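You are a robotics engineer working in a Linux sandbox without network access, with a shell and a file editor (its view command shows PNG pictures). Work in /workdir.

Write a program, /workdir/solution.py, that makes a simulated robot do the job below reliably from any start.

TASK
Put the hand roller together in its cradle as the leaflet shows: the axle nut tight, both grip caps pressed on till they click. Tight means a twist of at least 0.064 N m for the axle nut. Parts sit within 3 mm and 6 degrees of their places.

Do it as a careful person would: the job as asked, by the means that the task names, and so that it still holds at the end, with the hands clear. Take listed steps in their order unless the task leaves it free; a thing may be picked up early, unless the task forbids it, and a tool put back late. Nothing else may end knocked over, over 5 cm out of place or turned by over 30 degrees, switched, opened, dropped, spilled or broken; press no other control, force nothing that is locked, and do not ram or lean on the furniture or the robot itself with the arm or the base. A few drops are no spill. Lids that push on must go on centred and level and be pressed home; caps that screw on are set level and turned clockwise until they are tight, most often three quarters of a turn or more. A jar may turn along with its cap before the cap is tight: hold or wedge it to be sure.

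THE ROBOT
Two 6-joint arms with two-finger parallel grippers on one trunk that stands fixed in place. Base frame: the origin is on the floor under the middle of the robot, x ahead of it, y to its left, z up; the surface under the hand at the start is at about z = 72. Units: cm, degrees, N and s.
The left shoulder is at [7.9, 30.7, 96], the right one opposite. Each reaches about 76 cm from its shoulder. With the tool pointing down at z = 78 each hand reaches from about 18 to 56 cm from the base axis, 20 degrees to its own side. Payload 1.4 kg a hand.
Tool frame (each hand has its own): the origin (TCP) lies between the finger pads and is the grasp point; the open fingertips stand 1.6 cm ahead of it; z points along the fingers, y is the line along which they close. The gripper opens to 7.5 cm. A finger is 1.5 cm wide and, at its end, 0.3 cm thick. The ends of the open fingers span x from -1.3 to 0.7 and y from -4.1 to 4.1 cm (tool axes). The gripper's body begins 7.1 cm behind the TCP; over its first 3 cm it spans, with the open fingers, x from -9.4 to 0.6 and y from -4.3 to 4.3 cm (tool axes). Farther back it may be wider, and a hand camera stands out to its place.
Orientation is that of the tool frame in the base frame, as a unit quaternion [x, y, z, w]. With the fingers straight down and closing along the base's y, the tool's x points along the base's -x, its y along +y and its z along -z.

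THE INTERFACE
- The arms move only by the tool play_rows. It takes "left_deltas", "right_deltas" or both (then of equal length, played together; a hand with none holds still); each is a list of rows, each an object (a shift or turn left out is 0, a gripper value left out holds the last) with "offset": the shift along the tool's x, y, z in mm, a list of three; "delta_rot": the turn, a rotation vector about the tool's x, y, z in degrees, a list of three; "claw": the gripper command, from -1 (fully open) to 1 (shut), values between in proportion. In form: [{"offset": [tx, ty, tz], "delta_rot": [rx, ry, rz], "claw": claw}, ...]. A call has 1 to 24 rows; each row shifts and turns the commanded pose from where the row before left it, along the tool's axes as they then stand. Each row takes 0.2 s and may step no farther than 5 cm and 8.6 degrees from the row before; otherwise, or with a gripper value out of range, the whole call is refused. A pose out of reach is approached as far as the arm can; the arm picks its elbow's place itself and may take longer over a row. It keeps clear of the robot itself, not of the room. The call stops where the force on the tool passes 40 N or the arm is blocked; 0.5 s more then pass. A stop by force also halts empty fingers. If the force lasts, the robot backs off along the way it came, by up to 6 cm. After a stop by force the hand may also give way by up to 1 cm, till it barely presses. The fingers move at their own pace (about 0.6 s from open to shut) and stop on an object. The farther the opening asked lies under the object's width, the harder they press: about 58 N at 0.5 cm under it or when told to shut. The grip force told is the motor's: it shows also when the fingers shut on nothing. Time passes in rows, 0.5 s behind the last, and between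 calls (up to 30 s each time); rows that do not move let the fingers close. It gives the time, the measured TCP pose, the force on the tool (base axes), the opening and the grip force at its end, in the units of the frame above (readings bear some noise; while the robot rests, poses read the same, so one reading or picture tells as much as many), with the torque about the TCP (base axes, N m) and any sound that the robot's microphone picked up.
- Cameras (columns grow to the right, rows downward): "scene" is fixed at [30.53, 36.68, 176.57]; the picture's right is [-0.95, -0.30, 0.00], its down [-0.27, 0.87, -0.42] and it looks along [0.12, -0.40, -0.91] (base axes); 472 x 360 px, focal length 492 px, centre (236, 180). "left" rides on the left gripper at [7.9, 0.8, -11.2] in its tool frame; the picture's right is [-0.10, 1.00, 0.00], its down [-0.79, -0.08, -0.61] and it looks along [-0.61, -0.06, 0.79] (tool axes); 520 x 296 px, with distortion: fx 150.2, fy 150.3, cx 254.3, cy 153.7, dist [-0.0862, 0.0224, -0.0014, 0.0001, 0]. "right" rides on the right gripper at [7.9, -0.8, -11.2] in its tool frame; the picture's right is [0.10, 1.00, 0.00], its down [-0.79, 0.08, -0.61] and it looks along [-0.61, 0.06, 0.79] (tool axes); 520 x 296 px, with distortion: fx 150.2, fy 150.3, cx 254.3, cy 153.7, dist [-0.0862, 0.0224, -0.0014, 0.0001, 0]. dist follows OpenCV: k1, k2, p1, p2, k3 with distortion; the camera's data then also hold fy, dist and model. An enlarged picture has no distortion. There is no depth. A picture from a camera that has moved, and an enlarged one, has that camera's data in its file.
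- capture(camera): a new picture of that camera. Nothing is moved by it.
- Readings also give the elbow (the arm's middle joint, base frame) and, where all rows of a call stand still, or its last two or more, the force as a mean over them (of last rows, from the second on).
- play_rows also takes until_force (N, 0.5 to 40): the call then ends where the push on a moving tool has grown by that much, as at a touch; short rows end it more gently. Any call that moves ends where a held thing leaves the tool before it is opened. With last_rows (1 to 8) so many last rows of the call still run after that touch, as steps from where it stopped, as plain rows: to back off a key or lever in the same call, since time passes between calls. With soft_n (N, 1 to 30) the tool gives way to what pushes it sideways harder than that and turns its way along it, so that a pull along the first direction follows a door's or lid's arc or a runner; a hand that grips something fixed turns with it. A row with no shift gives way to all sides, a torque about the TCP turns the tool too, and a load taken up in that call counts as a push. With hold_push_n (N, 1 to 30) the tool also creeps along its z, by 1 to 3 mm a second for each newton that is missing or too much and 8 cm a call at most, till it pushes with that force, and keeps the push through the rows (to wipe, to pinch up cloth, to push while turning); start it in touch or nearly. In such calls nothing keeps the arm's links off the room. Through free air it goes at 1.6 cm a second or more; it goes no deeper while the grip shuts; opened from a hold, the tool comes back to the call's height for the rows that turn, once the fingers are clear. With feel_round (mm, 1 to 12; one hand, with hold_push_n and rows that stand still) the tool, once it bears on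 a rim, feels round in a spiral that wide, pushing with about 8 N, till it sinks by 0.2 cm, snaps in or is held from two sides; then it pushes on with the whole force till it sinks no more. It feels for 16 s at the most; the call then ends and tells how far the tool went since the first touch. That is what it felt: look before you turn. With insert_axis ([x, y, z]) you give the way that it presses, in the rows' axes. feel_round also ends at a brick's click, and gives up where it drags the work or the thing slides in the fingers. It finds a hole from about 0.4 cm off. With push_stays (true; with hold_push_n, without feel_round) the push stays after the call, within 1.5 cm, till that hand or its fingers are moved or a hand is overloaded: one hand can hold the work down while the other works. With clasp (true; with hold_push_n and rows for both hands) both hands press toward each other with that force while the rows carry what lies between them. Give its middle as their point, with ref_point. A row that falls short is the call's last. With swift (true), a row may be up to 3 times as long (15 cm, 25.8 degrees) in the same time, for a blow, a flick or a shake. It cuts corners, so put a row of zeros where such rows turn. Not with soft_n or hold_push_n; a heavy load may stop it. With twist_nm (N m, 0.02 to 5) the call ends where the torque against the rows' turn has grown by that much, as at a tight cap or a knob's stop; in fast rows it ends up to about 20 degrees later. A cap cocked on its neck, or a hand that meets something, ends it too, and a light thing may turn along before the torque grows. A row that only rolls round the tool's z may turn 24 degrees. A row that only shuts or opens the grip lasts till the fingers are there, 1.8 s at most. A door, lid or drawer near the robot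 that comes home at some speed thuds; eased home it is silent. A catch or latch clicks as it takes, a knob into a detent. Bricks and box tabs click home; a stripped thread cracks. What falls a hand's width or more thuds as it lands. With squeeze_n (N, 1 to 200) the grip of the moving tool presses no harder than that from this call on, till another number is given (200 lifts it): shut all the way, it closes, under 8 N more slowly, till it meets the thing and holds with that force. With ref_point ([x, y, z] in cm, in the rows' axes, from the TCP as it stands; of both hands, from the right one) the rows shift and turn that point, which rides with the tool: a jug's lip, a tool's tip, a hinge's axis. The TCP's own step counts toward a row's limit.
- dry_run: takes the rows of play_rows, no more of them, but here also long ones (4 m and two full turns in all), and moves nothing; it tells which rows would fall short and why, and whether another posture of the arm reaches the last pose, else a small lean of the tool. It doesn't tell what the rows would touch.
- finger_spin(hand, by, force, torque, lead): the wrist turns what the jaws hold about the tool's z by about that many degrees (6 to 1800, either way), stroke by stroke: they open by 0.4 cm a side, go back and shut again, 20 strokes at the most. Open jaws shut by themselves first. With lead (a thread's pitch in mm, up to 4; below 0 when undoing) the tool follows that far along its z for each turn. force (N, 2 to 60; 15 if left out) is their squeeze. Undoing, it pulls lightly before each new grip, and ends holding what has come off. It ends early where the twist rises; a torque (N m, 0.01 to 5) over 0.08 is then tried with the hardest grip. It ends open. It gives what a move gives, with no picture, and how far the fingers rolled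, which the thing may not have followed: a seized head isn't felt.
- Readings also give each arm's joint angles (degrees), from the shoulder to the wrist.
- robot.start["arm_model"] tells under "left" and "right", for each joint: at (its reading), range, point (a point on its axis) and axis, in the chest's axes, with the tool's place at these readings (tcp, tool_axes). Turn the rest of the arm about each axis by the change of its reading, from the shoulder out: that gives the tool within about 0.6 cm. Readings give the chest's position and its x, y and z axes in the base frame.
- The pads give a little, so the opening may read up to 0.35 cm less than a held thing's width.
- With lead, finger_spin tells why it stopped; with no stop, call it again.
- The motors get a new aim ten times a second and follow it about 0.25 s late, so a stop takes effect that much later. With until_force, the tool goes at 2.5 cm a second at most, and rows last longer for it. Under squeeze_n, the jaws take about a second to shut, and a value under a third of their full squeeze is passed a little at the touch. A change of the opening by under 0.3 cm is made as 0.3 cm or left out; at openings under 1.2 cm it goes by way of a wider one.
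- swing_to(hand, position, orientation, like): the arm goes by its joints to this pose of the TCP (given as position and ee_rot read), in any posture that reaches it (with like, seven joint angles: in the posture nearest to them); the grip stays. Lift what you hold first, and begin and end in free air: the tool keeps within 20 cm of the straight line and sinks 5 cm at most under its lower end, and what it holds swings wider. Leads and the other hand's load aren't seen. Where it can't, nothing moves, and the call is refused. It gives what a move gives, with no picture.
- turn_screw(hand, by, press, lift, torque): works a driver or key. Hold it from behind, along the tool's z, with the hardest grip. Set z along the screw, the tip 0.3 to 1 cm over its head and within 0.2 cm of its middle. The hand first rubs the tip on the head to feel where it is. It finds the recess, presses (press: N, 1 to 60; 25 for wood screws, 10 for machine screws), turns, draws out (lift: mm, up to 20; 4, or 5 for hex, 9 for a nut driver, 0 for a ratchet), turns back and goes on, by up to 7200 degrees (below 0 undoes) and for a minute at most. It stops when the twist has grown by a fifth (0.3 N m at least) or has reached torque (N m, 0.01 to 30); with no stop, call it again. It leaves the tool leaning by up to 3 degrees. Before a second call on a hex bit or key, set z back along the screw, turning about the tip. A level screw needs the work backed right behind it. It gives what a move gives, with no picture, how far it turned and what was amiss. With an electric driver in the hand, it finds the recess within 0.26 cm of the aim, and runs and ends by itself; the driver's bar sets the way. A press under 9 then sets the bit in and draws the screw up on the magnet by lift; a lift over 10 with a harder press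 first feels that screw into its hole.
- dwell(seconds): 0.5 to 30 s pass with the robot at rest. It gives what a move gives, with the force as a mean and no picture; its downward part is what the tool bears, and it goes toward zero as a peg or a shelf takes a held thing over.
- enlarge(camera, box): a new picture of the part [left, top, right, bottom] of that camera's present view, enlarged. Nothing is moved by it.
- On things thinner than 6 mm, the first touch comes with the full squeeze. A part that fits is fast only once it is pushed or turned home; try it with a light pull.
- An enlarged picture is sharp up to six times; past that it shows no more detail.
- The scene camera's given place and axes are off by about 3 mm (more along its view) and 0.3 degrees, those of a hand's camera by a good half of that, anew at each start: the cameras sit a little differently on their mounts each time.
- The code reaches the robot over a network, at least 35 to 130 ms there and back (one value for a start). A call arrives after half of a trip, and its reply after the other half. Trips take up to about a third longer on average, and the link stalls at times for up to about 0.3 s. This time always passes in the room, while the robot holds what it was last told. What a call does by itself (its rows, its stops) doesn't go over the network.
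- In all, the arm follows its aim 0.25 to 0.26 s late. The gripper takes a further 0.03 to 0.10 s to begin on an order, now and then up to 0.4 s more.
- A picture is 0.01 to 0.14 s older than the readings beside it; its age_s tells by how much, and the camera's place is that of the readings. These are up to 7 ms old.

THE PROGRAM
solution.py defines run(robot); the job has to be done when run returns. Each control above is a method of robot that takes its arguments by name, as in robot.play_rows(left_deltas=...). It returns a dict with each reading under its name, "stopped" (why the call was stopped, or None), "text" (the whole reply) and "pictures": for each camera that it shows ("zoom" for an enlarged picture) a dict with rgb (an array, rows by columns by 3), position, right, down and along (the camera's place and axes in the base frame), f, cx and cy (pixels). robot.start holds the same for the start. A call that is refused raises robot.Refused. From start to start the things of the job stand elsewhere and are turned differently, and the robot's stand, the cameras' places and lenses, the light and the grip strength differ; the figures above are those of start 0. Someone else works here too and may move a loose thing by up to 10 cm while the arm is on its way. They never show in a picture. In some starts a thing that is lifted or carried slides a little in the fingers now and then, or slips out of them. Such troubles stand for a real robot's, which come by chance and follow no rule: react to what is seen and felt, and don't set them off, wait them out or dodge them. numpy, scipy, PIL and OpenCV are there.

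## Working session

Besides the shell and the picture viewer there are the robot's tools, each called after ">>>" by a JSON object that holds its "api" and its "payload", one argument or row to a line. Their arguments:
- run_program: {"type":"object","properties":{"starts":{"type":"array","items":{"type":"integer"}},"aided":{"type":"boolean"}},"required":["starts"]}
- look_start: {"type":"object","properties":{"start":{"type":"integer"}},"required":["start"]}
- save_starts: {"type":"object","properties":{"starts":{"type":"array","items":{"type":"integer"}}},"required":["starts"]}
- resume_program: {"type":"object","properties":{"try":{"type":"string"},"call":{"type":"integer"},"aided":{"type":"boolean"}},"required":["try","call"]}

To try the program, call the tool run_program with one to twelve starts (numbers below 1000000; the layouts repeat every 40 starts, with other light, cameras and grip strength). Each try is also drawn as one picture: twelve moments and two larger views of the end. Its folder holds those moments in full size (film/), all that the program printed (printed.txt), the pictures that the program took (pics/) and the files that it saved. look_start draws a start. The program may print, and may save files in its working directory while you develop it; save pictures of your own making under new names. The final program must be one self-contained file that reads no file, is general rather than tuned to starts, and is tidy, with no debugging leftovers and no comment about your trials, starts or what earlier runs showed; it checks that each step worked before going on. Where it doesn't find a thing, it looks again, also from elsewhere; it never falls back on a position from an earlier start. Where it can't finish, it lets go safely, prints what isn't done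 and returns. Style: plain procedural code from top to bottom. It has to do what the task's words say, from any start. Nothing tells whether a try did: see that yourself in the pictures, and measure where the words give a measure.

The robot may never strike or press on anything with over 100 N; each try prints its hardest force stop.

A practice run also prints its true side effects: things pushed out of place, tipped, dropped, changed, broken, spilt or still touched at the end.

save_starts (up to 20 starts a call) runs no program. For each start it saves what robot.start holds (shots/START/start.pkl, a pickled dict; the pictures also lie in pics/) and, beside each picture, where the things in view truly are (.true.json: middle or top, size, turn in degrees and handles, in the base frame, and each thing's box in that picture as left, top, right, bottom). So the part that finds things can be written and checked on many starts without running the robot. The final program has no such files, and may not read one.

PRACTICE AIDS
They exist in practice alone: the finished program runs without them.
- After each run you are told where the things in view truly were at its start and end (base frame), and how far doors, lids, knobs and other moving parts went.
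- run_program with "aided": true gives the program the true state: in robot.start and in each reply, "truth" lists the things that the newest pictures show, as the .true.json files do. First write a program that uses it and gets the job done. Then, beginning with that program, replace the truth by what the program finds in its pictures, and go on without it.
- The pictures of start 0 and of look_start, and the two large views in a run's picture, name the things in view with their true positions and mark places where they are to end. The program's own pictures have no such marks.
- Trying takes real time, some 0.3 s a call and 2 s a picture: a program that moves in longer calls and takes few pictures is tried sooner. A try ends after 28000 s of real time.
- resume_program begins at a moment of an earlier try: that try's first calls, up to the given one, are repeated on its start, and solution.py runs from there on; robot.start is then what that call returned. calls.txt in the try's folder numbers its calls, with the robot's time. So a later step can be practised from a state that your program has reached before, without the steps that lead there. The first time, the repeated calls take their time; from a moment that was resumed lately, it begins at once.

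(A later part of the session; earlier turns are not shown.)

```bash
cd /workdir; cat src/g_look.py src/g_search.py
```

```text
# ---------------------------------------------------------------- looking at things

GAZE = 20.0


def middle_of(name):
    return carry(things[name]["T"], SHAPES[things[name]["kind"]]["middle"])


def others_than(*names):
    return [(t["kind"], t["T"]) for name, t in things.items() if name not in names]


def close_up(hand, points):
    """An enlarged picture that just takes in the points."""
    arm = arms[hand]
    lens = dict(T=tool(hand) @ arm["mount"], f=arm["lens"][0], centre=arm["lens"][1])
    pixels = project(lens, points)
    zoom = np.clip(np.min(arm["size"] / (np.ptp(pixels, axis=0) + 14)), 1.3, 6)
    return snap(hand, zoom, lens["T"][:3, 3] + 15 * rays(lens, (pixels.min(0) + pixels.max(0)) / 2))


def corners_of(name):
    return carry(things[name]["T"], SHAPES[things[name]["kind"]]["corners"])


def viewpoints(hand, target, distance, points):
    """Tool poses from which the camera sees the points, with how good each is."""
    eye, cloud, options = arms[hand]["mount"][:3, 3], obstacles(), []
    ray = turn("y", -GAZE) @ UP
    for azimuth in range(-165, 166, 15):
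        for pitch in (-10, 0, 12, 25, 38):
            R = facing(azimuth, pitch)
            T = pose(target - R @ (eye + distance * ray), R)
            room = room_at(hand, T)
            if room > 0.8 and hand_gap(T, 7.5, cloud) > 2:
                hidden = hidden_by(hand_solids(7.5)[:5], T, points, carry(T, eye), 0.5)
                for kind, place in others_than():
                    hidden |= hidden_by(SHAPES[kind]["solids"], place, points, carry(T, eye), -0.1)
                roll = abs(joints_for(hand, T)[0][5])
                options.append((min(room, 2) - 10 * hidden.mean() - 0.04 * abs(pitch - 18) - 0.5 * roll, azimuth, T))
    return options


def two_views(*subjects, distance=21):
    """A wide picture and a close one of each set of points, from each of two sides."""
    points = np.concatenate([s[np.linspace(0, len(s) - 1, 16).astype(int)] for s in subjects])
    target, pairs = (points.min(0) + points.max(0)) / 2, []
    for hand in HANDS:
        options = viewpoints(hand, target, distance, points)
        pairs += [(a[0] + b[0] + 0.12 * min(b[1] - a[1], 75) + 3 * (not arms[hand]["parked"]), hand, a[2], b[2])
                  for a in options for b in options if 0 < b[1] - a[1] <= 90]
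    if not pairs:
        raise Trouble("no place to look from")
    _, hand, *poses = max(pairs, key=lambda pair: pair[0])
    views = []
    for T in sorted(poses, key=lambda T: angle_between(T[:3, 0], tool(hand)[:3, 0])):
        travel(hand, T)
        if arms[hand]["width"] < 7:
            open_to(hand, 7.5)
        views += [look(hand, 1.6, target)] + [close_up(hand, subject) for subject in subjects]
    return views


def refit(name, views, shift, degrees, reach=0.2, axes=None):
    """Pose of a thing from pictures, the share of its edges found, and the covariance."""
    kind, T = things[name]["kind"], things[name]["T"]
    spread = spread_of(shift, degrees, np.eye(3) if axes is None else axes)
    if SHAPES[kind]["round"]:
        level = np.eye(6) - np.outer(np.r_[0, 0, 0, T[:3, 2]], np.r_[0, 0, 0, T[:3, 2]]) * 0.999
        spread = level @ spread @ level
    squash = np.eye(4)
    for arm in arms.values():
        if arm["held"] == name and kind == "sleeve":
            squash[1, 1] = min((arm["width"] - 0.03) / 3.76, 1)
    T, share, cov = fit_shape(views, SHAPES[kind], T @ squash, spread, others_than(name, "fixtures"), reach)
    return T @ inverse(squash), share, cov


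# ---------------------------------------------------------------- finding the mat

CRADLED = pose([5.5, 6.0, 0.0], turn("z", -90))


def sight_from(hand, place, pitch):
    """A wide picture, its camera's pose by the mat's grid and outline, and where that puts the mat."""
    goal = within_limits(hand, joints_for(hand, read_of(hand, pose(place, facing(0, pitch))))[0])
    follow(hand, sweep(hand, arms[hand]["read"], goal) + [goal])
    if not arms[hand]["calibrated"]:
        open_to(hand, 4.5)
        arms[hand]["calibrated"] = calibrate_mount(hand)
        open_to(hand, 7.5)
    view = snap(hand, 1.25, carry(tool(hand), [0, 0, 12.0]))
    rough = grid_search(view, 8.8)
    if rough is None:
        return None
    middle = np.r_[mat_middle(view, rough), 0]
    fit = grid_fit(view, shifted(rough, -middle), spread_of(1.0, 2.0))
    dbg_keep(view, 'sight')
    middle = middle - twist_between(view["T"], rough, view["tool"][:3, 3])[:3] * [1, 1, 0]
    return fit and dict(view=view, fit=fit, middle=middle, read=arms[hand]["read"])


def first_sights(hand):
    """Looks for the mat, then from over its own end of it, until two sights agree."""
    side, sights = 1 if hand == "left" else -1, []
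    arms[hand]["parked"] = False
    for x, y, height in ((38, 22, 20), (42, 14, 17), (34, 26, 17), (46, 24, 19), (40, 30, 15), (36, 18, 22)):
        place = np.array([x, y * side, height], float)
        if sights:
            place = np.minimum(sights[-1]["middle"] + [x - 52, (y + 14) * side, 16], [44, 99, 16])
        sight = sight_from(hand, place, 10 if sights else 0)
        dbg('sight', hand, place, sight and sight["middle"])
        for earlier in sights if sight else []:
            if np.linalg.norm(sight["middle"] - earlier["middle"]) < 1.3:
                return earlier, sight
        sights += [sight] if sight else []
    raise Trouble("the mat cannot be seen")


def find_mat():
    things.update(frame=dict(kind="frame", T=CRADLED), fixtures=dict(kind="fixtures", T=np.eye(4)))
    sights = first_sights("left") + first_sights("right")
    middle = np.mean([sight["middle"] for sight in sights], 0)
    world["origin"] = world["origin"] + middle
    for sight in sights:
        hand = sight["view"]["hand"]
        fade_rest(hand, 20)
        arms[hand]["read"] = shifted(sight["read"], -middle)
        learn_from(dict(hand=hand, tool=tool(hand), T=tool(hand) @ arms[hand]["mount"]), sight["fit"])
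    dbg('boot', world["origin"])


def overview(shift):
    """Pictures from high above spots all over the mat, shifted along it, the nearer hand taking each."""
    views = []
    spots = [(x, y + shift) for k, y in enumerate(range(35, -36, -14)) for x in ((3, -14), (-14, 3))[k % 2]]
    for hand in sorted(HANDS, key=lambda hand: arms[hand]["parked"]):
        for x, y in spots:
            if (y + world["origin"][1] > 0) != (hand == "left"):
                continue
            target, options = np.array([x, y, 0.0]), []
            for pitch in range(-12, 40, 6):
                for azimuth in range(-45, 46, 15):
                    for distance in (28, 32):
                        R = facing(azimuth, pitch)
                        T = pose(target - R @ (arms[hand]["mount"][:3, 3] + distance * turn("y", -12) @ UP), R)
                        points = carry(T, hand_points(7.5))
                        if room_at(hand, T) > 1.5 and points[:, 2].min() > 12 and free_space(points) > 2:
                            options.append((abs(pitch + 3) + 0.2 * abs(azimuth) + distance, len(options), T))
            if options:
                travel(hand, min(options)[2])
                views.append(look(hand, 2.1, target))
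                dbg_keep(views[-1], 'survey')
    return views
# ---------------------------------------------------------------- finding the parts
# The pictures' edges are laid on level planes, where the outline of each kind of part is
# sought in each stance and direction.  The best matches are then fitted and compared.

CELL, LEVEL, WAYS = 0.2, 0.25, 12
FIELD_CORNER, FIELD_SIZE = np.array([-33.0, -55.0]), (305, 550)
BUSHES = ("lower bush", "upper bush")
TINTS = dict(sleeve=((-1.1, 1.05, -0.1), (0.45, 0.3, 0.15)), core=((-0.2, 0.25, 0.05), (0.5, 0.35, 0.2)),
             grip=((-0.45, 0.8, 0.28), (0.4, 0.17, 0.14)), arm=((-0.1, 0.42, 0.03), (0.8, 0.17, 0.17)),
             bush=((0.35, 0.4, 0.0), (0.4, 0.15, 0.14)), nut=((-0.35, 0.62, 0.65), (0.55, 0.25, 0.27)),
             cap=((-0.85, 0.38, 0.0), (0.45, 0.2, 0.15)))


def edge_layers(view, known):
    """The picture's unexplained edges as they fall on the mat's plane round the camera, a layer for each direction."""
    eye = view["T"][:3, 3]
    pixels = project(view, np.dstack([*np.mgrid[-260:260, -260:260] * 0.1, np.zeros((520, 520))]) + eye * [1, 1, 0])
    fingers = [(finger + [0, view["width"] / 2, 0]) * [1, side, 1] for finger in FINGER for side in (1, -1)]
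    solids = [carry(view["tool"], finger) for finger in fingers] + [carry(T, s) for kind, T in known for s in SHAPES[kind]["pieces"]]
    free = np.ones(view["teal"].shape, np.uint8)
    for solid in solids:
        cv2.fillConvexPoly(free, cv2.convexHull(project(view, solid).astype(np.int32)), 0)
    shown = sample(cv2.erode(free, np.ones((7, 7), np.uint8), borderValue=0).astype(np.float32), pixels)
    gx, gy = np.gradient(sample(np.log(light_of(view) ** 0.45 + 0.1), pixels), axis=(0, 1))
    twice = np.sum(gy * gy - gx * gx, 2) - 2j * np.sum(gx * gy, 2)
    strength = np.clip((np.sqrt(np.abs(twice)) - 0.02) / 0.045, 0, 1) * shown * (1 - sample(view["inner"], pixels))
    lengthwise = np.maximum(-np.cos(np.angle(twice)), 0) ** 2
    long_lines = np.clip(3 * (strength * lengthwise).sum(1) / (shown.sum(1) + 100) - 0.6, 0, 1)
    strength *= 1 - cv2.dilate(long_lines[:, None], np.ones((3, 1), np.uint8)) * lengthwise
    turned = (np.angle(twice)[None] - 2 * np.pi * np.arange(WAYS)[:, None, None] / WAYS).astype(np.float32)
    return eye, shown, np.uint8(255 * strength * np.maximum(np.cos(turned), 0) ** 3)


def edge_field(layers, level, way):
    """How clearly the views agree on an edge at a height and in a direction, cell by cell."""
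    total, count = 0, 0.7
    for eye, shown, strengths in layers:
        scale = 10 * eye[2] / (eye[2] - level * LEVEL)
        x, y = (FIELD_CORNER - eye[:2]) * scale + 260
        M = np.array([[scale * CELL, 0, y], [0, scale * CELL, x]])
        seen, strength = (cv2.warpAffine(image, M, FIELD_SIZE[::-1], flags=cv2.INTER_LINEAR | cv2.WARP_INVERSE_MAP)
                          for image in (shown, strengths[way]))
        total, count = total + strength / np.float32(255), count + seen
    return total / count


def outline_matches(layers, fields, kind, T):
    """How well the outline of a part turned and raised as T matches, shifted to each cell."""
    points, tangents = own_edges(SHAPES[kind], carry(inverse(T), 100 * UP))
    points, tangents = carry(T, points), tangents @ T[:3, :3].T
    level = np.nonzero(np.abs(tangents[:, 2]) < 0.8)[0]
    level = level[::len(level) // 70 + 1]
    score = np.zeros((FIELD_SIZE[0] - 100, FIELD_SIZE[1] - 100), np.float32)
    for (x, y, z), tangent in zip(points[level], tangents[level]):
        key = (round(z / LEVEL), round(heading(tangent) * WAYS / 180) % WAYS)
        if key not in fields:
            fields[key] = edge_field(layers, *key)
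        i, j = 50 + round(x / CELL), 50 + round(y / CELL)
        score += fields[key][i:i + score.shape[0], j:j + score.shape[1]]
    return score / len(level)


def likely_poses(layers, fields, kind, stance, count):
    """The best matches for a kind of part in one stance."""
    upright = SHAPES[kind]["round"] and abs(stance[2, 2]) > 0.99
    length = np.ptp(SHAPES[kind]["corners"], axis=0).max()
    yaws = [0] if upright else np.arange(0, 360 if kind in ("arm", "bush", "cap") else 180, min(50 / length, 20))
    poses = [pose(z * UP, turn("z", yaw)) @ stance for yaw in yaws for z in (TABLE, 0) + (0.7, 1.4) * (kind == "arm")]
    best, which = 0, 0
    for k, T in enumerate(poses):
        score = outline_matches(layers, fields, kind, T)
        best, which = np.maximum(best, score), np.where(score > best, k, which)
    peaks = np.argwhere(best == cv2.dilate(best, np.ones((9, 9), np.uint8)))
    peaks = peaks[np.argsort(-best[tuple(peaks.T)])[:count]]
    return [shifted(poses[which[tuple(peak)]], np.r_[FIELD_CORNER + CELL * (peak + 50), 0]) for peak in peaks]


def tint_of(views, kind, T, known):
    """The colour of a part's upper side against the mat's: brightness, redness and yellowness, as logarithms."""
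    shape, colours = SHAPES[kind], []
    points = carry(T, shape["skin"] + 0.15 * unit(shape["middle"] - shape["skin"]))
    for view in views:
        seen = unhidden(view, points, known)
        if seen.sum() > 10 and view["inner"].sum() > 2000:
            mat = np.median(view["rgb"][view["inner"] > 0], 0)
            colours.append(np.log((sample(view["rgb"], project(view, points[seen])[None])[0] + 10.0) / (mat + 10)))
    red, green, blue = np.concatenate(colours).T if colours else np.zeros((3, 1))
    return np.median([green, red - green, green - blue], 1)


def support_gap(kind, T, known):
    """How far a part would hang in the air, or below zero, lie inside the mat or something else."""
    points = carry(T, np.r_[SHAPES[kind]["corners"], SHAPES[kind]["skin"]])
    return min([above_ground(points)] + [part_gap(other, place, points) for other, place in known])


def hole_on_top(views, T):
    """Whether the upper end of a standing cap shows its dark hole."""
    top = carry(T, [0, 0, 1.1 * (T[2, 2] > 0)])
    shades = [[np.median(sample(light_of(view), project(view, top + ring(radius, 0))[None])) for radius in (0.08, 0.5)] for view in views]
    return 2 * sum(inner < 0.35 * outer for inner, outer in shades) > len(shades)


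def weigh_up(views, kind, T, known):
    """A rough pose fitted to the pictures, and before it, how well edges, colour and support bear it out."""
    views = [view for view in views if in_picture(view, carry(T, SHAPES[kind]["corners"])).mean() > 0.3]
    for reach in (0.45, 0.25):
        T, share, _ = fit_shape(views, SHAPES[kind], T, spread_of(0.35, 8), known, reach)
    usual, play = TINTS[kind]
    middle = SHAPES[kind]["middle"]
    if any(other == kind and np.linalg.norm(carry(T, middle) - carry(place, middle)) < 1.1 for other, place in known):
        return 0.0, T
    strange = np.maximum(np.abs(tint_of(views, kind, T, known) - usual) / play - 1, 0).sum()
    if kind == "arm" and abs(T[2, 1]) > 0.95:
        strange = 0  # upright steel mirrors the mat
    if kind == "cap" and abs(T[2, 2]) > 0.8:
        strange += hole_on_top(views, T) == (T[2, 2] > 0)
    return share - 0.3 * strange - 0.6 * max(abs(support_gap(kind, T, known)) - 0.12, 0), T


def best_of(matches):
    return max(matches, key=lambda match: match[0])


def polish(views, kind, match, known, rounds):
    """Tries poses close to a match for as long as it is not convincing."""
    for _ in range(rounds):
        if match[0] > 0.85:
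            break
        sway = np.radians(12 if SHAPES[kind]["round"] else 5)
        T = twisted(match[1], world["dice"].normal(0, [0.15] * 3 + [sway] * 3), carry(match[1], SHAPES[kind]["middle"]))
        match = best_of([match, weigh_up(views, kind, T, known)])
    return match


def search(views, names):
    """Finds these parts anew in the pictures; those that are not seen are forgotten."""
    for name in names:
        things.pop(name, None)
    views = [view for view in views if view["fixed"]]
    layers, fields = [edge_layers(view, others_than()) for view in views], {}
    for name in sorted(names, key=lambda name: list(TINTS).index(STEPS[name]["kind"])) if views else []:
        kind, known, match = STEPS[name]["kind"], others_than(), (-1.0, np.eye(4))
        for stance in sorted(STANCES[kind], key=lambda T: tilt_between(kind, T, STEPS[name]["seat"]) > 45):
            if match[0] < 0.75:
                guesses = likely_poses(layers, fields, kind, stance, 6 if SHAPES[kind]["round"] else 3)
                found = best_of([weigh_up(views, kind, T, known) for T in guesses])
                match = best_of([match, polish(views, kind, found, known, 8 * (0.35 < found[0] < 0.75))])
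        dbg('search', name, match[0], show(match[1]))
        if match[0] > 0.55:
            things[name] = dict(kind=kind, T=match[1])
    if all(name in things and name in names for name in BUSHES) and things[BUSHES[0]]["T"][2, 2] < things[BUSHES[1]]["T"][2, 2]:
        things[BUSHES[0]], things[BUSHES[1]] = things[BUSHES[1]], things[BUSHES[0]]


def levelled(kind, T):
    """A pose made exact where the part plainly rests on the mat or the table in one of its stances."""
    for stance in STANCES[kind]:
        for turned in GRASPS[kind]["turns"]:
            up = (T @ turned)[:3, :3] @ stance[2, :3]
            if angle_between(up, UP) < (5 if SHAPES[kind]["round"] else 1.5):
                flat = twisted(T, np.r_[0, 0, 0, np.cross(up, UP)], carry(T, SHAPES[kind]["middle"]))
                gap = above_ground(carry(flat, SHAPES[kind]["corners"]))
                return shifted(flat, -gap * UP) if abs(gap) < 0.15 else T
    return T


def look_closely(name):
    """Takes a loose part's exact pose from two sides; where it is not there, gives the wide pictures taken."""
    kind, known, middle = things[name]["kind"], others_than(name), middle_of(name)
    views = two_views(middle + (corners_of(name) - middle) + 0.7 * unit(corners_of(name) - middle))
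    guesses, ground = [things[name]["T"]], middle * [1, 1, 0] - above_ground(middle[None] * [1, 1, 0]) * UP
    for stance in STANCES[kind] if kind in ("bush", "nut", "cap") else []:
        guesses += [pose(ground, turn("z", yaw)) @ stance for yaw in range(0, 360 if abs(stance[2, 2]) < 0.9 else 1, 30)]
    close = [view for view in views if "fixed" not in view]
    worth, T = polish(close, kind, best_of([weigh_up(close, kind, T, known) for T in guesses]), known, 16)
    dbg('closely', name, worth, show(T), '->', show(levelled(kind, T)))
    for view in close: dbg_keep(view, 'closely', name, T)
    if worth < 0.56:
        return [view for view in views if "fixed" in view]
    things[name]["T"] = levelled(kind, T)
    return None


def locate(name):
    """Finds a loose part: where it was, else near there, else anywhere, with views from ever new places."""
    for shift in (3, -3, 6, None):
        for _ in range(2):
            if name in things:
                views = look_closely(name)
                if views is None:
                    return
                search(views, [name])
        if shift is not None:
            search(overview(shift), [other for other in STEPS if other not in world["fitted"]])
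    raise Trouble("the %s is nowhere to be seen" % name)
```

```bash
cd /workdir; cat src/k_job.py src/f_plan.py
```

```text
# ---------------------------------------------------------------- the leaflet's steps
# Seats are in the frame's own axes.  A gate is a height over the seat at which a
# hole meets something, a height at which it has passed that, and its play there.
# A press is a point of the seated part with the fingers' opening for it.

def step(kind, seat, holes, gates, presses, stop=0.1, ledge=99.0):
    return dict(kind=kind, seat=seat, holes=carry(inverse(seat), holes), gates=gates, stop=stop, ledge=ledge,
                presses=[(carry(inverse(seat), point), width) for point, width in presses])


def cap_step(x):
    return step("cap", pose([x, 0, 5.9]), [(x, 0, 5.9)], [(0.9, 0.55, 0.12)], [((x, 0, 7.1), 0)])


STEPS = {
    "lower bush": step("bush", pose([0, 0, 0.3]), [(0, 0, 0.3)], [(9.9, 9.45, 0.09)], [((0, 0, 1), 2.0)], 2.4, 8.5),
    "core": step("core", pose([0, 0, 1]), [(0, 0, 1)], [(9.2, 8.7, 0.45), (0.8, 0.35, 0.12)], [((0, 0, 8), 1.9)]),
    "sleeve": step("sleeve", pose([0, 0, 1]), [(0, 0, 1)], [(9.2, 8.7, 0.8), (7, 6.5, 0.1)], [((0, 0, 8), 3.0)]),
    "upper bush": step("bush", pose([0, 0, 8.7], turn("x", 180)), [(0, 0, 7.2)], [(3, 2.55, 0.09)], [((0, 0, 8.7), 1.4)], ledge=1.6),
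    "grip": step("grip", pose([11.2, 0, 3.4]), [(x, 0, 3.4) for x in PIN_AT], [(3.4, 2.9, 0.12)], [((11.2, 0, 5.6), 0)], ledge=2.6),
    "arm": step("arm", pose([0, 0, 5.6]), [(0, 0, 8.7)] + [(x, 0, 5.6) for x in PIN_AT], [(1.5, 0.75, 0.12)],
                [((0, 0, 9), 1.2), ((11.2, 0, 5.9), 0)]),
    "nut": step("nut", pose([0, 0, 9]), [(0, 0, 9)], [(1.2, 0.8, 0.1)], [], 0.55),
    "near cap": cap_step(PIN_AT[0]),
    "far cap": cap_step(PIN_AT[1])}


def seat_of(name):
    seat = things["frame"]["T"] @ STEPS[name]["seat"]
    if name == "sleeve":
        ends = carry(things["core"]["T"], [(0, 0, 0), (0, 0, 7)])
        return shifted(seat, (ends[ends[:, 2].argmax()] - carry(seat, 7 * UP)) * [1, 1, 0])
    return seat


def inspect_frame():
    """Measures the frame anew, and gives the close pictures taken."""
    tips = [carry(things["frame"]["T"], drum(1.0, z - 1.5, z + 0.5, x)) for x, z in [(0, AXLE_TOP)] + [(x, PIN_TOP) for x in PIN_AT]]
    views = [view for view in two_views(corners_of("frame"), *tips, distance=22) if "fixed" not in view]
    for reach in (0.2,) if world["fitted"] else (0.4, 0.2):
        things["frame"]["T"], share, _ = refit("frame", views, (0.1, 0.1, 0.03), (0.2, 0.5, 0.5), reach)
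    dbg('frame', share, show(things["frame"]["T"]))
    dbg_keep(views[0], 'two', 'frame', things["frame"]["T"])
    return views


def height_over_seat(name):
    """How far a part stands above its seat, by the fit that explains the pictures best; None if it is not there."""
    step, fits = STEPS[name], []
    things[name] = dict(kind=step["kind"], T=things["frame"]["T"] @ step["seat"])
    views = inspect_frame()
    seat = things["frame"]["T"] @ step["seat"]
    for height in [*np.arange(0, 1.7, 0.2), step["ledge"]]:
        things[name]["T"] = shifted(seat, height * UP)
        fits.append(refit(name, views, 0.12, 2, 0.25))
    things[name]["T"], share, _ = max(fits, key=lambda fit: fit[1])
    miss = carry(things[name]["T"], step["holes"]) - carry(seat, step["holes"])
    dbg('seated', name, np.array([f[1] for f in fits]), miss.ravel())
    dbg_keep(views[1 + (name == 'near cap') + 2 * (name == 'far cap')], 'seat', name, things[name]["T"])
    dbg_keep(views[5 + (name == 'near cap') + 2 * (name == 'far cap')], 'seat', name, things[name]["T"])
    if share < 0.5 or np.abs(miss[:, :2]).max() > 0.35:
        del things[name]
        return None
    return miss[:, 2].max()


def lies_on_frame(name):
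    """Whether a part that was not seen elsewhere is on the frame, ready to be pressed or turned home."""
    if name in things and np.linalg.norm((things[name]["T"] - seat_of(name))[:2, 3]) > 3:
        return False
    height = height_over_seat(name)
    return height is not None and height < STEPS[name]["ledge"] - 0.3


def fetch(name):
    """Takes a loose part, regrasping it on the mat if need be; gives the hand and the pose in which to let it go."""
    step = STEPS[name]
    for _ in range(5):
        locate(name)
        plan, last = plan_way(name, shifted(seat_of(name), step["stop"] * UP), step["gates"][0][0] + 1.6 - step["stop"])
        dbg('PLAN', name, last, plan["hand"], plan["worth"], (plan["start"] @ plan["grasp"])[:3, 2], (plan["end"] @ plan["grasp"])[:3, 2], plan["end"][:3, 3])
        pick_up(name, plan)
        if last:
            return plan["hand"], plan["end"]
        put_down(plan["hand"], plan["end"])
    raise Trouble("the %s cannot be gripped as it has to be" % name)


def place_part(name):
    step = STEPS[name]
    hand, end = fetch(name)
    middle = SHAPES[step["kind"]]["middle"]
    stop = (carry(end, middle) - carry(seat_of(name), middle))[2]
    seat, world["clicks"] = shifted(end, -stop * UP), 0
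    put_on(hand, seat, carry(inverse(seat) @ seat_of(name), step["holes"]), step["gates"], stop)
    slide_home(hand, seat, step["ledge"])
    let_go(hand, max(2.5, 11.5 - tool(hand)[2, 3]))


def press_home(name):
    """Presses a part ever harder until it is seen on its seat, a cap until it has clicked as well."""
    step = STEPS[name]
    is_cap = step["kind"] == "cap"
    for count, most in enumerate((24, 28, 32, None) if is_cap else (20, 24, 28, None) if step["kind"] == "bush" else (8, 16, 24, None)):
        height = height_over_seat(name)
        if height is None or count and height > step["ledge"] - 0.3:
            break
        if (world["clicks"] and height < 0.35) if is_cap else height < 0.15:
            return
        for point, width in step["presses"] if most else []:
            press(name, carry(things[name]["T"], point), width, most)
    raise Trouble("the %s is not down on its seat" % name)


def tighten_nut():
    """Turns the nut until it has resisted with a tight nut's twist and is seen on its seat."""
    resisted = False
    for tries_left in (3, 2, 1, 0):
        height = height_over_seat("nut")
        if height is not None and resisted and height < 0.2:
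            return
        if height is None or not tries_left:
            raise Trouble("the nut is not tight")
        resisted = run_nut_down(max(height, 0))


def fit_part(name):
    """Carries out one step, going on from where things then are after each mishap."""
    for attempt in range(7):
        dbg_checkpoint(name)
        try:
            if attempt:
                free_hands()
            afresh = attempt == 0 or attempt % 3 == 0 and name in things and name != "nut"
            if afresh or not lies_on_frame(name):
                place_part(name)
            if name == "nut":
                tighten_nut()
            else:
                press_home(name)
            world["fitted"].append(name)
            return
        except (Trouble, world["robot"].Refused) as trouble:
            print("Trying again:", trouble)
            world["failures"].append(world.pop("grasp", None))
    raise Trouble("the %s could not be fitted" % name)


def drop_off():
    """Lets go of what is still held, as low as it can be brought."""
    for hand in HANDS:
        if arms[hand]["held"]:
            lowest = carry(tool(hand), body_points(hand))[:, 2].min()
            lower(hand, shifted(tool(hand), -lowest * UP), np.zeros((1, 3)), 0, 0.6)
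            let_go(hand, 6)


def withdraw():
    for action, *hand in ((free_hands,), (drop_off,), (park, "left"), (park, "right")):
        try:
            action(*hand)
        except (Trouble, world["robot"].Refused) as trouble:
            print("While taking the hands away:", trouble)


def run(robot):
    wake(robot)
    try:
        find_mat()
        search(overview(0), list(STEPS))
        inspect_frame()
        for name in STEPS:
            fit_part(name)
    except (Trouble, robot.Refused) as trouble:
        print("Giving up:", trouble)
    withdraw()
    left = [name for name in STEPS if name not in world["fitted"]]
    print("Not done: " + ", ".join(left) if left else "The roller is together, its nut tight and both caps clicked on.")
# ---------------------------------------------------------------- grasps
# A grasp is a pose of the tool in the part's frame.  Each kind of part has its
# grasps, their widths and likings, the turns that leave the part unchanged, and
# its entries: at what roll and how much higher than usual it may be let go over
# its seat where the arm's reach is short, with the liking for that.

FINGER_ROOM = 1.3


def about(point, R):
    return pose(point - R @ point, R)


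def round_grasps(kind, width, low, high, reversible):
    """Pinches across a cylinder, at every pitch, that take in its near end."""
    grasps, long = [], high - low > 3
    for pitch in np.arange(-180, 180, 7.5):
        R = facing(0, pitch)
        sense = 1 if R[2, 2] < 1e-6 else -1
        pad = np.array([0.4 * np.sin(np.radians(pitch)) * abs(R[2, 2]) * sense, 0, 0.8 if long else 1.25])
        ahead = -(sense * (np.array([(-0.65, 0, 1.6), (0.55, 0, 1.6)]) - pad) @ R[2]).min()
        depth = (2.0 if long else high - low - 0.22) - ahead
        level = high - depth if sense > 0 else low + depth
        if abs(R[2, 2]) < 0.5 and not long:
            level = (low + high) / 2
        grasps.append((pose(level * UP - R @ pad, R), width, -0.02 * min(abs(pitch), 180 - abs(pitch))))
    turns = [pose(R=turn("z", a)) for a in range(0, 360, 10)]
    return grasp_set(grasps, turns + [T @ about(SHAPES[kind]["middle"], turn("x", 180)) for T in turns if reversible])


def bar_grasps(width, places, edge, leans):
    """Pinches across a bar; one that leans about the bar's edge holds by friction alone and is a late choice."""
    return [(pose(place - R @ [-0.1, 0, 0.9], R), width, liking - 0.02 * abs(pitch) - (2 + 0.05 * lean ** 2) * (lean != 0))
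            for place, liking in places for azimuth in (0, 180) for pitch in np.arange(-30, 53, 7.5) for lean in leans
            for R in [rot(unit(edge) * np.radians(lean)) @ facing(azimuth, pitch)]]


def flat_grasps(middle, thickness, sides, azimuths):
    """Pinches on a bar's top and bottom: taken from above when it lies on its side, they reach farthest at its seat."""
    return [(pose(middle - R @ [-0.1, 0, 0.9] - [0, 0.3 * side, 0], R), thickness, -0.03 * abs(pitch))
            for side in sides for azimuth in azimuths for pitch in np.arange(-30, 31, 7.5)
            for R in [turn("x", 90 * side) @ facing(azimuth, pitch)]]


def grasp_set(grasps, turns, entries=()):
    poses, widths, likings = map(np.array, zip(*grasps))
    return dict(poses=poses, widths=widths, likings=likings, turns=np.array(turns), entries=[(0, 0, 0), *entries])


SLOPE = (2.1, 0, -CRANK)
GRASPS = dict(
    bush=round_grasps("bush", 3.0, 0, 0.7, False), core=round_grasps("core", 2.5, 0, 7, True),
    sleeve=round_grasps("sleeve", 3.8, 0, 7, True), nut=round_grasps("nut", 2.2, 0, 1, True),
    cap=round_grasps("cap", 1.4, 0, 1, False),
    grip=grasp_set(bar_grasps(2.6, [((x, 0, 1.35), -0.3 * abs(x)) for x in (0, -1.5, 1.5, -3, 3)], (1, 0, 0), [0])
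                   + flat_grasps(np.array([0, 0, 1.1]), 2.2, [1], [0]),
                   [about(SHAPES["grip"]["middle"], R) for R in [np.eye(3)] + [turn(axis, 180) for axis in "xyz"]],
                   [(0, 1.9, -0.5)] + [(roll, 2.4, -1 - 0.7 * abs(roll)) for roll in (0, -5, 5, -9, 9, -13, 13, -17, 17, -21, 21)]),
    arm=grasp_set(bar_grasps(1.8, [((4.2, 0, 1.3), 0), ((3.8, 0, 1.95), -0.3), ((3.3, 0, 2.7), -1)], SLOPE, (0, -8, 8, -13, 13, -18, 18))
                  + flat_grasps(np.array([11.2, 0, PLATE / 2]), PLATE, (1, -1), (0, 180)),
                  [np.eye(4)], [(0, 1.0, -0.5)]))


# ---------------------------------------------------------------- planning a carry
# Worths are at most zero: they count the want of room in the arm and dislike of the grasp.

AMPLE_ROOM, RELAY_COST = 3.5, 3.0
PALM_HULL = PALM_POINTS[ConvexHull(PALM_POINTS).vertices]


def worth_of(room):
    return np.where(room > 0, np.minimum(room - AMPLE_ROOM, 0) + 5 * np.minimum(room - 1.2, 0), -np.inf)


def rate_grasp(hand, kind, k, places, lift):
    """The worth of a grasp at each of these poses of the part; minus infinity where it cannot be."""
    poses = places @ GRASPS[kind]["poses"][k]
    room = np.minimum(room_at(hand, poses), room_at(hand, pose(lift * UP) @ poses))
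    floor = np.minimum((places[..., 2, :3] @ SHAPES[kind]["corners"].T).min(-1) + places[..., 2, 3], 0)
    hull = np.r_[hand_points(GRASPS[kind]["widths"][k] + FINGER_ROOM)[:-len(PALM_POINTS)], PALM_HULL]
    for normal, limit in ((UP, floor), (LEAFLET[:3], -LEAFLET[3])):
        lowest = (normal @ poses[..., :3, :3] @ hull.T).min(-1)
        room[lowest + poses[..., :3, 3] @ normal < limit + 0.14] = 0
    return worth_of(room) - world["failures"].count((hand, kind, k))


def usable(hand, T, width, lift, points):
    """Whether the tool can come straight down to a pose."""
    heights = np.arange(0, lift + 0.01, lift / 4)
    return (all(hand_gap(shifted(T, z * UP), width, points) > 0.12 + 0.1 * min(z, 3) for z in heights)
            and all(room_left(hand, read_of(hand, shifted(T, z * UP))) > 0.15 for z in (0, lift)))


def best_usable(hand, poses, worths, width, lift, points):
    """The pose with the most room for both the arm and the hand, and its worth."""
    found = [(-np.inf, -np.inf, 0)]
    for k in np.argsort(-worths)[:24]:
        if worths[k] + 2 > max(found)[0] and usable(hand, poses[k], width, lift, points):
            q = joints_for(hand, poses[k])[0]
            gap = min(gap_to(hand_solids(width), poses[k], points, [0, 0, -9.5], np.array([10, 6, 11.5])), 1)
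            found.append((worths[k] + 2 * gap - 0.4 * np.abs(q[4:]).sum(), worths[k] + gap - 1, k))
    _, worth, k = max(found)
    return poses[k], worth


def plan_carry(name, ends, lift, bonus=0.0):
    """The best way to take a part to one of these poses with a single grasp."""
    kind, points, options = things[name]["kind"], obstacles(name), []
    grasps = GRASPS[kind]
    starts = things[name]["T"] @ grasps["turns"]
    for hand in HANDS:
        for k, liking in enumerate(grasps["likings"]):
            picks = 0.5 * rate_grasp(hand, kind, k, starts, 3.0)
            if np.isfinite(picks.max()):
                places = rate_grasp(hand, kind, k, ends, lift) + bonus
                options.append((picks.max() + places.max() + liking, hand, k, picks, places))
    best = dict(worth=-np.inf)
    for hope, hand, k, picks, places in sorted(options, key=lambda option: -option[0])[:80]:
        if hope <= best["worth"] + 0.3:
            break
        width, grasp = grasps["widths"][k], grasps["poses"][k]
        place, place_worth = best_usable(hand, ends @ grasp, places, width + 0.8, lift, points)
        pick, pick_worth = best_usable(hand, starts @ grasp, picks, width + FINGER_ROOM, 3.0, points)
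        worth = pick_worth + place_worth + grasps["likings"][k]
        if worth > best["worth"]:
            best = dict(hand=hand, worth=worth, width=width, grasp=grasp, key=(hand, kind, k),
                        start=pick @ inverse(grasp), end=place @ inverse(grasp))
    return best


def last_grasps(name, ends, lift, bonus):
    """The worths of the best grasps with which a part can be put in one of these poses."""
    kind, points, worths = things[name]["kind"], obstacles(name), {}
    grasps = GRASPS[kind]
    rated = [(rate_grasp(hand, kind, k, ends, lift) + bonus + liking, hand, k)
             for hand in HANDS for k, liking in enumerate(grasps["likings"])]
    for places, hand, k in sorted(rated, key=lambda entry: -entry[0].max()):
        if places.max() <= max([-np.inf, *worths.values()]) - 4:
            break
        worths[hand, k] = best_usable(hand, ends @ grasps["poses"][k], places, grasps["widths"][k] + 0.8, lift, points)[1]
    return worths


def tilt_between(kind, A, B):
    """By how much a part has to be tipped over to get from one pose to another."""
    return min(angle_between(up, B[2, :3]) for up in (A @ GRASPS[kind]["turns"])[:, 2, :3])


def depots(name, stances, leans, variety=0):
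    """Free poses on the mat for putting a part down, each with the leans at which it may be let go there."""
    kind, points, found = things[name]["kind"], obstacles(name), []
    spots = np.array([(x, y, 0.0) for x in (-12, -8, -4, 0) for y in range(-30, 31, 5)])
    free = np.minimum([np.linalg.norm((points - spot)[:, :2], axis=1).min() for spot in spots], 6 if SHAPES[kind]["round"] else 9)
    liking = free - 0.1 * np.linalg.norm(spots + world["origin"] - [42, 0, MAT_HEIGHT], axis=1)
    liking += world["dice"].uniform(0, 1 + variety, len(spots))
    for _ in range(5):
        spot = spots[liking.argmax()]
        liking[np.linalg.norm(spots - spot, axis=1) < 7] = -np.inf
        for stance in stances:
            drop = 0 if SHAPES[kind]["round"] else 0.02
            ways = np.array([shifted(resting(kind, turn("x", lean) @ stance[:3, :3]), drop * abs(lean) * UP) for lean in leans])
            for yaw in range(0, 360, 30 if SHAPES[kind]["round"] else 15):
                poses = pose(spot, turn("z", yaw)) @ ways
                on_mat = np.all(np.abs(carry(poses[0], SHAPES[kind]["corners"])[:, :2]) < MAT_HALF)
                found += [poses] if on_mat and part_gap(kind, poses[0], points) > 1.8 else []
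    if not found:
        raise Trouble("there is no room to put the %s down" % name)
    return np.array(found)[:, :, None] @ GRASPS[kind]["turns"]


def plan_relay(name, end, at_end, variety):
    """The first carry of the best way to a pose on which the part is put down, or tipped over, between grasps."""
    kind = things[name]["kind"]
    likings, tipping = GRASPS[kind]["likings"], kind == "arm" or tilt_between(kind, things[name]["T"], end) > 45
    leans = np.array([0, 15, -15, 24, -24, 30, -30][:1 if not tipping else 3 if kind in ("core", "sleeve") else 7])
    places = depots(name, [T for T in STANCES[kind] if tipping or tilt_between(kind, T, end) < 45], leans, variety)
    pairs = [(hand, k) for hand in HANDS for k in range(len(likings)) if (hand, k) in at_end or tipping and likings[k] > -3]
    at_depot = np.array([rate_grasp(hand, kind, k, places, 3.0).max(-1) for hand, k in pairs])
    holding, costs = np.array([at_end.get(pair, -np.inf) for pair in pairs]), RELAY_COST + np.abs(leans) / 8
    for _ in range(3):
        onward = (0.5 * at_depot[:, :, 0] + holding[:, None]).max(0)[:, None] - costs
        holding = np.maximum(holding, (at_depot + onward).max((1, 2)) + likings[[k for _, k in pairs]])
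    return plan_carry(name, places.reshape(-1, 4, 4), 3.0, np.repeat(onward.ravel(), places.shape[2]))


def plan_way(name, end, lift):
    """The next carry on a part's way to a pose, and whether it is the last."""
    grasps = GRASPS[things[name]["kind"]]
    ends = np.concatenate([end @ pose(height * UP, turn("x", roll)) @ grasps["turns"] for roll, height, _ in grasps["entries"]])
    bonus = np.repeat([liking for *_, liking in grasps["entries"]], len(grasps["turns"]))
    direct, relay = plan_carry(name, ends, lift, bonus), dict(worth=-np.inf)
    at_end = last_grasps(name, ends, lift, bonus) if direct["worth"] < -RELAY_COST - 1 else {}
    hope = max([-np.inf, *at_end.values()]) - RELAY_COST - 1
    for variety in range(0, 10, 2):
        if direct["worth"] < hope and relay["worth"] < hope - 5 - variety / 3:
            relay = max(relay, plan_relay(name, end, at_end, variety), key=lambda plan: plan["worth"])
    if max(direct["worth"], relay["worth"]) == -np.inf:
        raise Trouble("the %s cannot be brought to its place" % name)
    return (relay, False) if relay["worth"] > direct["worth"] + 1 else (direct, True)
```

```bash
cd /workdir; sed -n '/^def learn_from/,$p' src/c_grid.py; sed -n '/^def snap/,/^def [a-z_]*(/p' src/c_grid.py | head -30; cat dev/nuts.py | head -20; cat dev/build.py
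```

```text
def learn_from(view, fit):
    hand, pivot = view["hand"], view["tool"][:3, 3]
    noise = fit[1] + np.diag([0.005] * 3 + [0.0002] * 3) ** 2
    update_model(hand, model_terms(hand, arms[hand]["read"]), twist_between(view["T"], fit[0], pivot), noise)
    view.update(tool=tool(hand), T=tool(hand) @ arms[hand]["mount"], fixed=True)


def grid_fix(view):
    """The camera's pose by the grid, in the cell that the arm's model makes likeliest, or None."""
    A, pivot = model_terms(view["hand"], arms[view["hand"]]["read"]), view["tool"][:3, 3]
    spread = 4 * A @ arms[view["hand"]]["cov"] @ A.T + np.diag([0.1] * 3 + [0.004] * 3) ** 2
    fit = grid_fit(view, view["T"], spread)
    if fit is None:
        rough = grid_search(view, 3)
        fit = None if rough is None else grid_fit(view, rough, spread)
    if fit is None:
        return None
    cells = np.array([(x, y, 0, 0, 0, 0) for x in (0, -2, 2) for y in (0, -2, 2)])
    errors = twist_between(view["T"], fit[0], pivot) + cells
    k = np.argmin(np.sum(errors @ np.linalg.inv(spread) * errors, 1))
    if np.abs(errors[k, :3]).max() > 1.1:
        return None
    return grid_fit(view, shifted(fit[0], cells[k, :3]), spread) if k else fit


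def look(hand, zoom=1.8, aim=None):
    """A picture whose camera pose is fixed by the grid where that can be seen."""
    for zoom in (zoom, 1.25):
        view = dict(snap(hand, zoom, aim), fixed=False)
        fit = grid_fix(view)
        if fit is not None:
            dbg_look(view, fit)
            learn_from(view, fit)
            break
        dbg_unfixed(view)
        take_in(world["robot"].dwell(seconds=0.5))
    return view


def mat_middle(view, T):
    """Where the mat's middle lies, to whole grid cells, going by its outline."""
    height, width = view["teal"].shape
    pixels = np.mgrid[2:width:4, 2:height:4].reshape(2, -1).T
    pixels = pixels[unit(rays(dict(view, T=T), pixels))[:, 2] < -0.25]
    beyond = view["T"][:3, 3] + 30 * unit(rays(view, pixels))
    pixels = pixels[~hidden_by(hand_solids(view["width"])[:5], view["tool"], beyond, view["T"][:3, 3], 0.4)]
    points = on_plane(dict(view, T=T), pixels, 0)[:, :2]
    vote = np.where(view["teal"][pixels[:, 1], pixels[:, 0]], 1.0, -0.4)
    seen = points[vote > 0]
    guess = 2 * np.round(np.median(seen, 0) / 2)
    inside = [np.abs(points[:, k] - guess[k] - np.arange(-40, 41, 2)[:, None]) < MAT_HALF[k] for k in (0, 1)]
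    score = (inside[0] * vote) @ inside[1].T
    return guess + 2 * np.array(np.unravel_index(score.argmax(), score.shape)) - 40


def snap(hand, zoom, aim=None):
    """An enlarged picture round a point (else round the fingertips and the mat under them), posed by the arm's model."""
    arm = arms[hand]
    T = tool(hand) @ arm["mount"]
    aim = carry(tool(hand), [0.5, 0, 3.0]) - 6 * tool(hand)[2, 1] ** 2 * UP if aim is None else aim
    half = arm["size"] / (2 * zoom)
    middle = np.clip(project(dict(T=T, f=arm["lens"][0], centre=arm["lens"][1]), aim), half, arm["size"] - half)
    box = [int(round(b)) for b in (*(middle - half), *(middle + half))]
    picture = take_in(world["robot"].enlarge(camera=hand, box=box))["pictures"]["zoom"]
    return dict(make_view(picture, tool(hand) @ arm["mount"]), hand=hand, tool=tool(hand), width=arm["width"])


# ---------------------------------------------------------------- the camera's pose from the mat's grid

GRID_X = 15.5 - 2 * np.arange(16) + np.array([-4, 1, 1, 0, 0, 0, 0, -4, 0, 0, 0, -4, 0, 0, 0, 0]) / 100
GRID_Y = 38.0 - 2 * np.arange(39) + np.array([-4, 0, 1, 4, 5, -3, -1, 1, 4, -1, 1, 2, 4, -3, -1, 1, -1, -1, 0, 2, 4, -2,
                                              -3, 1, -2, -1, 1, 3, -4, -2, 0, 2, -3, -1, 1, 3, -4, -1, 1]) / 100
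GRID_MIDDLES = np.array([(x, y - 1, 0) for x in GRID_X for y in GRID_Y[:-1]]
                        + [(x - 1, y, 0) for x in GRID_X[:-1] for y in GRID_Y])
GRID_WAYS = np.array([(0, 1.0, 0)] * (16 * 38) + [(1.0, 0, 0)] * (15 * 39))


def grid_search(view, span):
import sys,re
for run in sys.argv[1:]:
    tot=0; out=[]; h=None; yaw=None; ty=0
    for l in open('/workdir/runs/%s/printed.txt'%run):
        if ' NUT ' in l: out.append('['+' '.join(l.split()[2:])+']')
        m=re.search(r'nut grip \[(.*?)\] (\S+)',l)
        if m: w=float(m[2])
        m=re.search(r'nut turn (\d+) (None|.*?: (the \w+))',l)
        if m:
            tot+=int(m[1])
            if w<1.7: out.append('MISS')
            if m[2]!='None': out.append('%s@%.2f(%s)'%(m[3][4:],tot/360,m[1]))
    print(run,'total %.2f'%(tot/360),' '.join(out))
import glob,re,sys
out=[]
for f in sorted(glob.glob('/workdir/src/[a-y]_*.py')):
    L=[l for l in open(f).read().rstrip('\n').split('\n') if not re.match(r'\s*(for view in close: )?dbg(_\w+)?\(',l)]
    out.append('\n'.join(L))
s='\n\n\n'.join(out)+'\n'
assert 'dbg' not in s
compile(s,'x','exec')
open(sys.argv[1] if len(sys.argv)>1 else '/workdir/solution.py','w').write(s)
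print(len(s.split('\n')),'lines')
```

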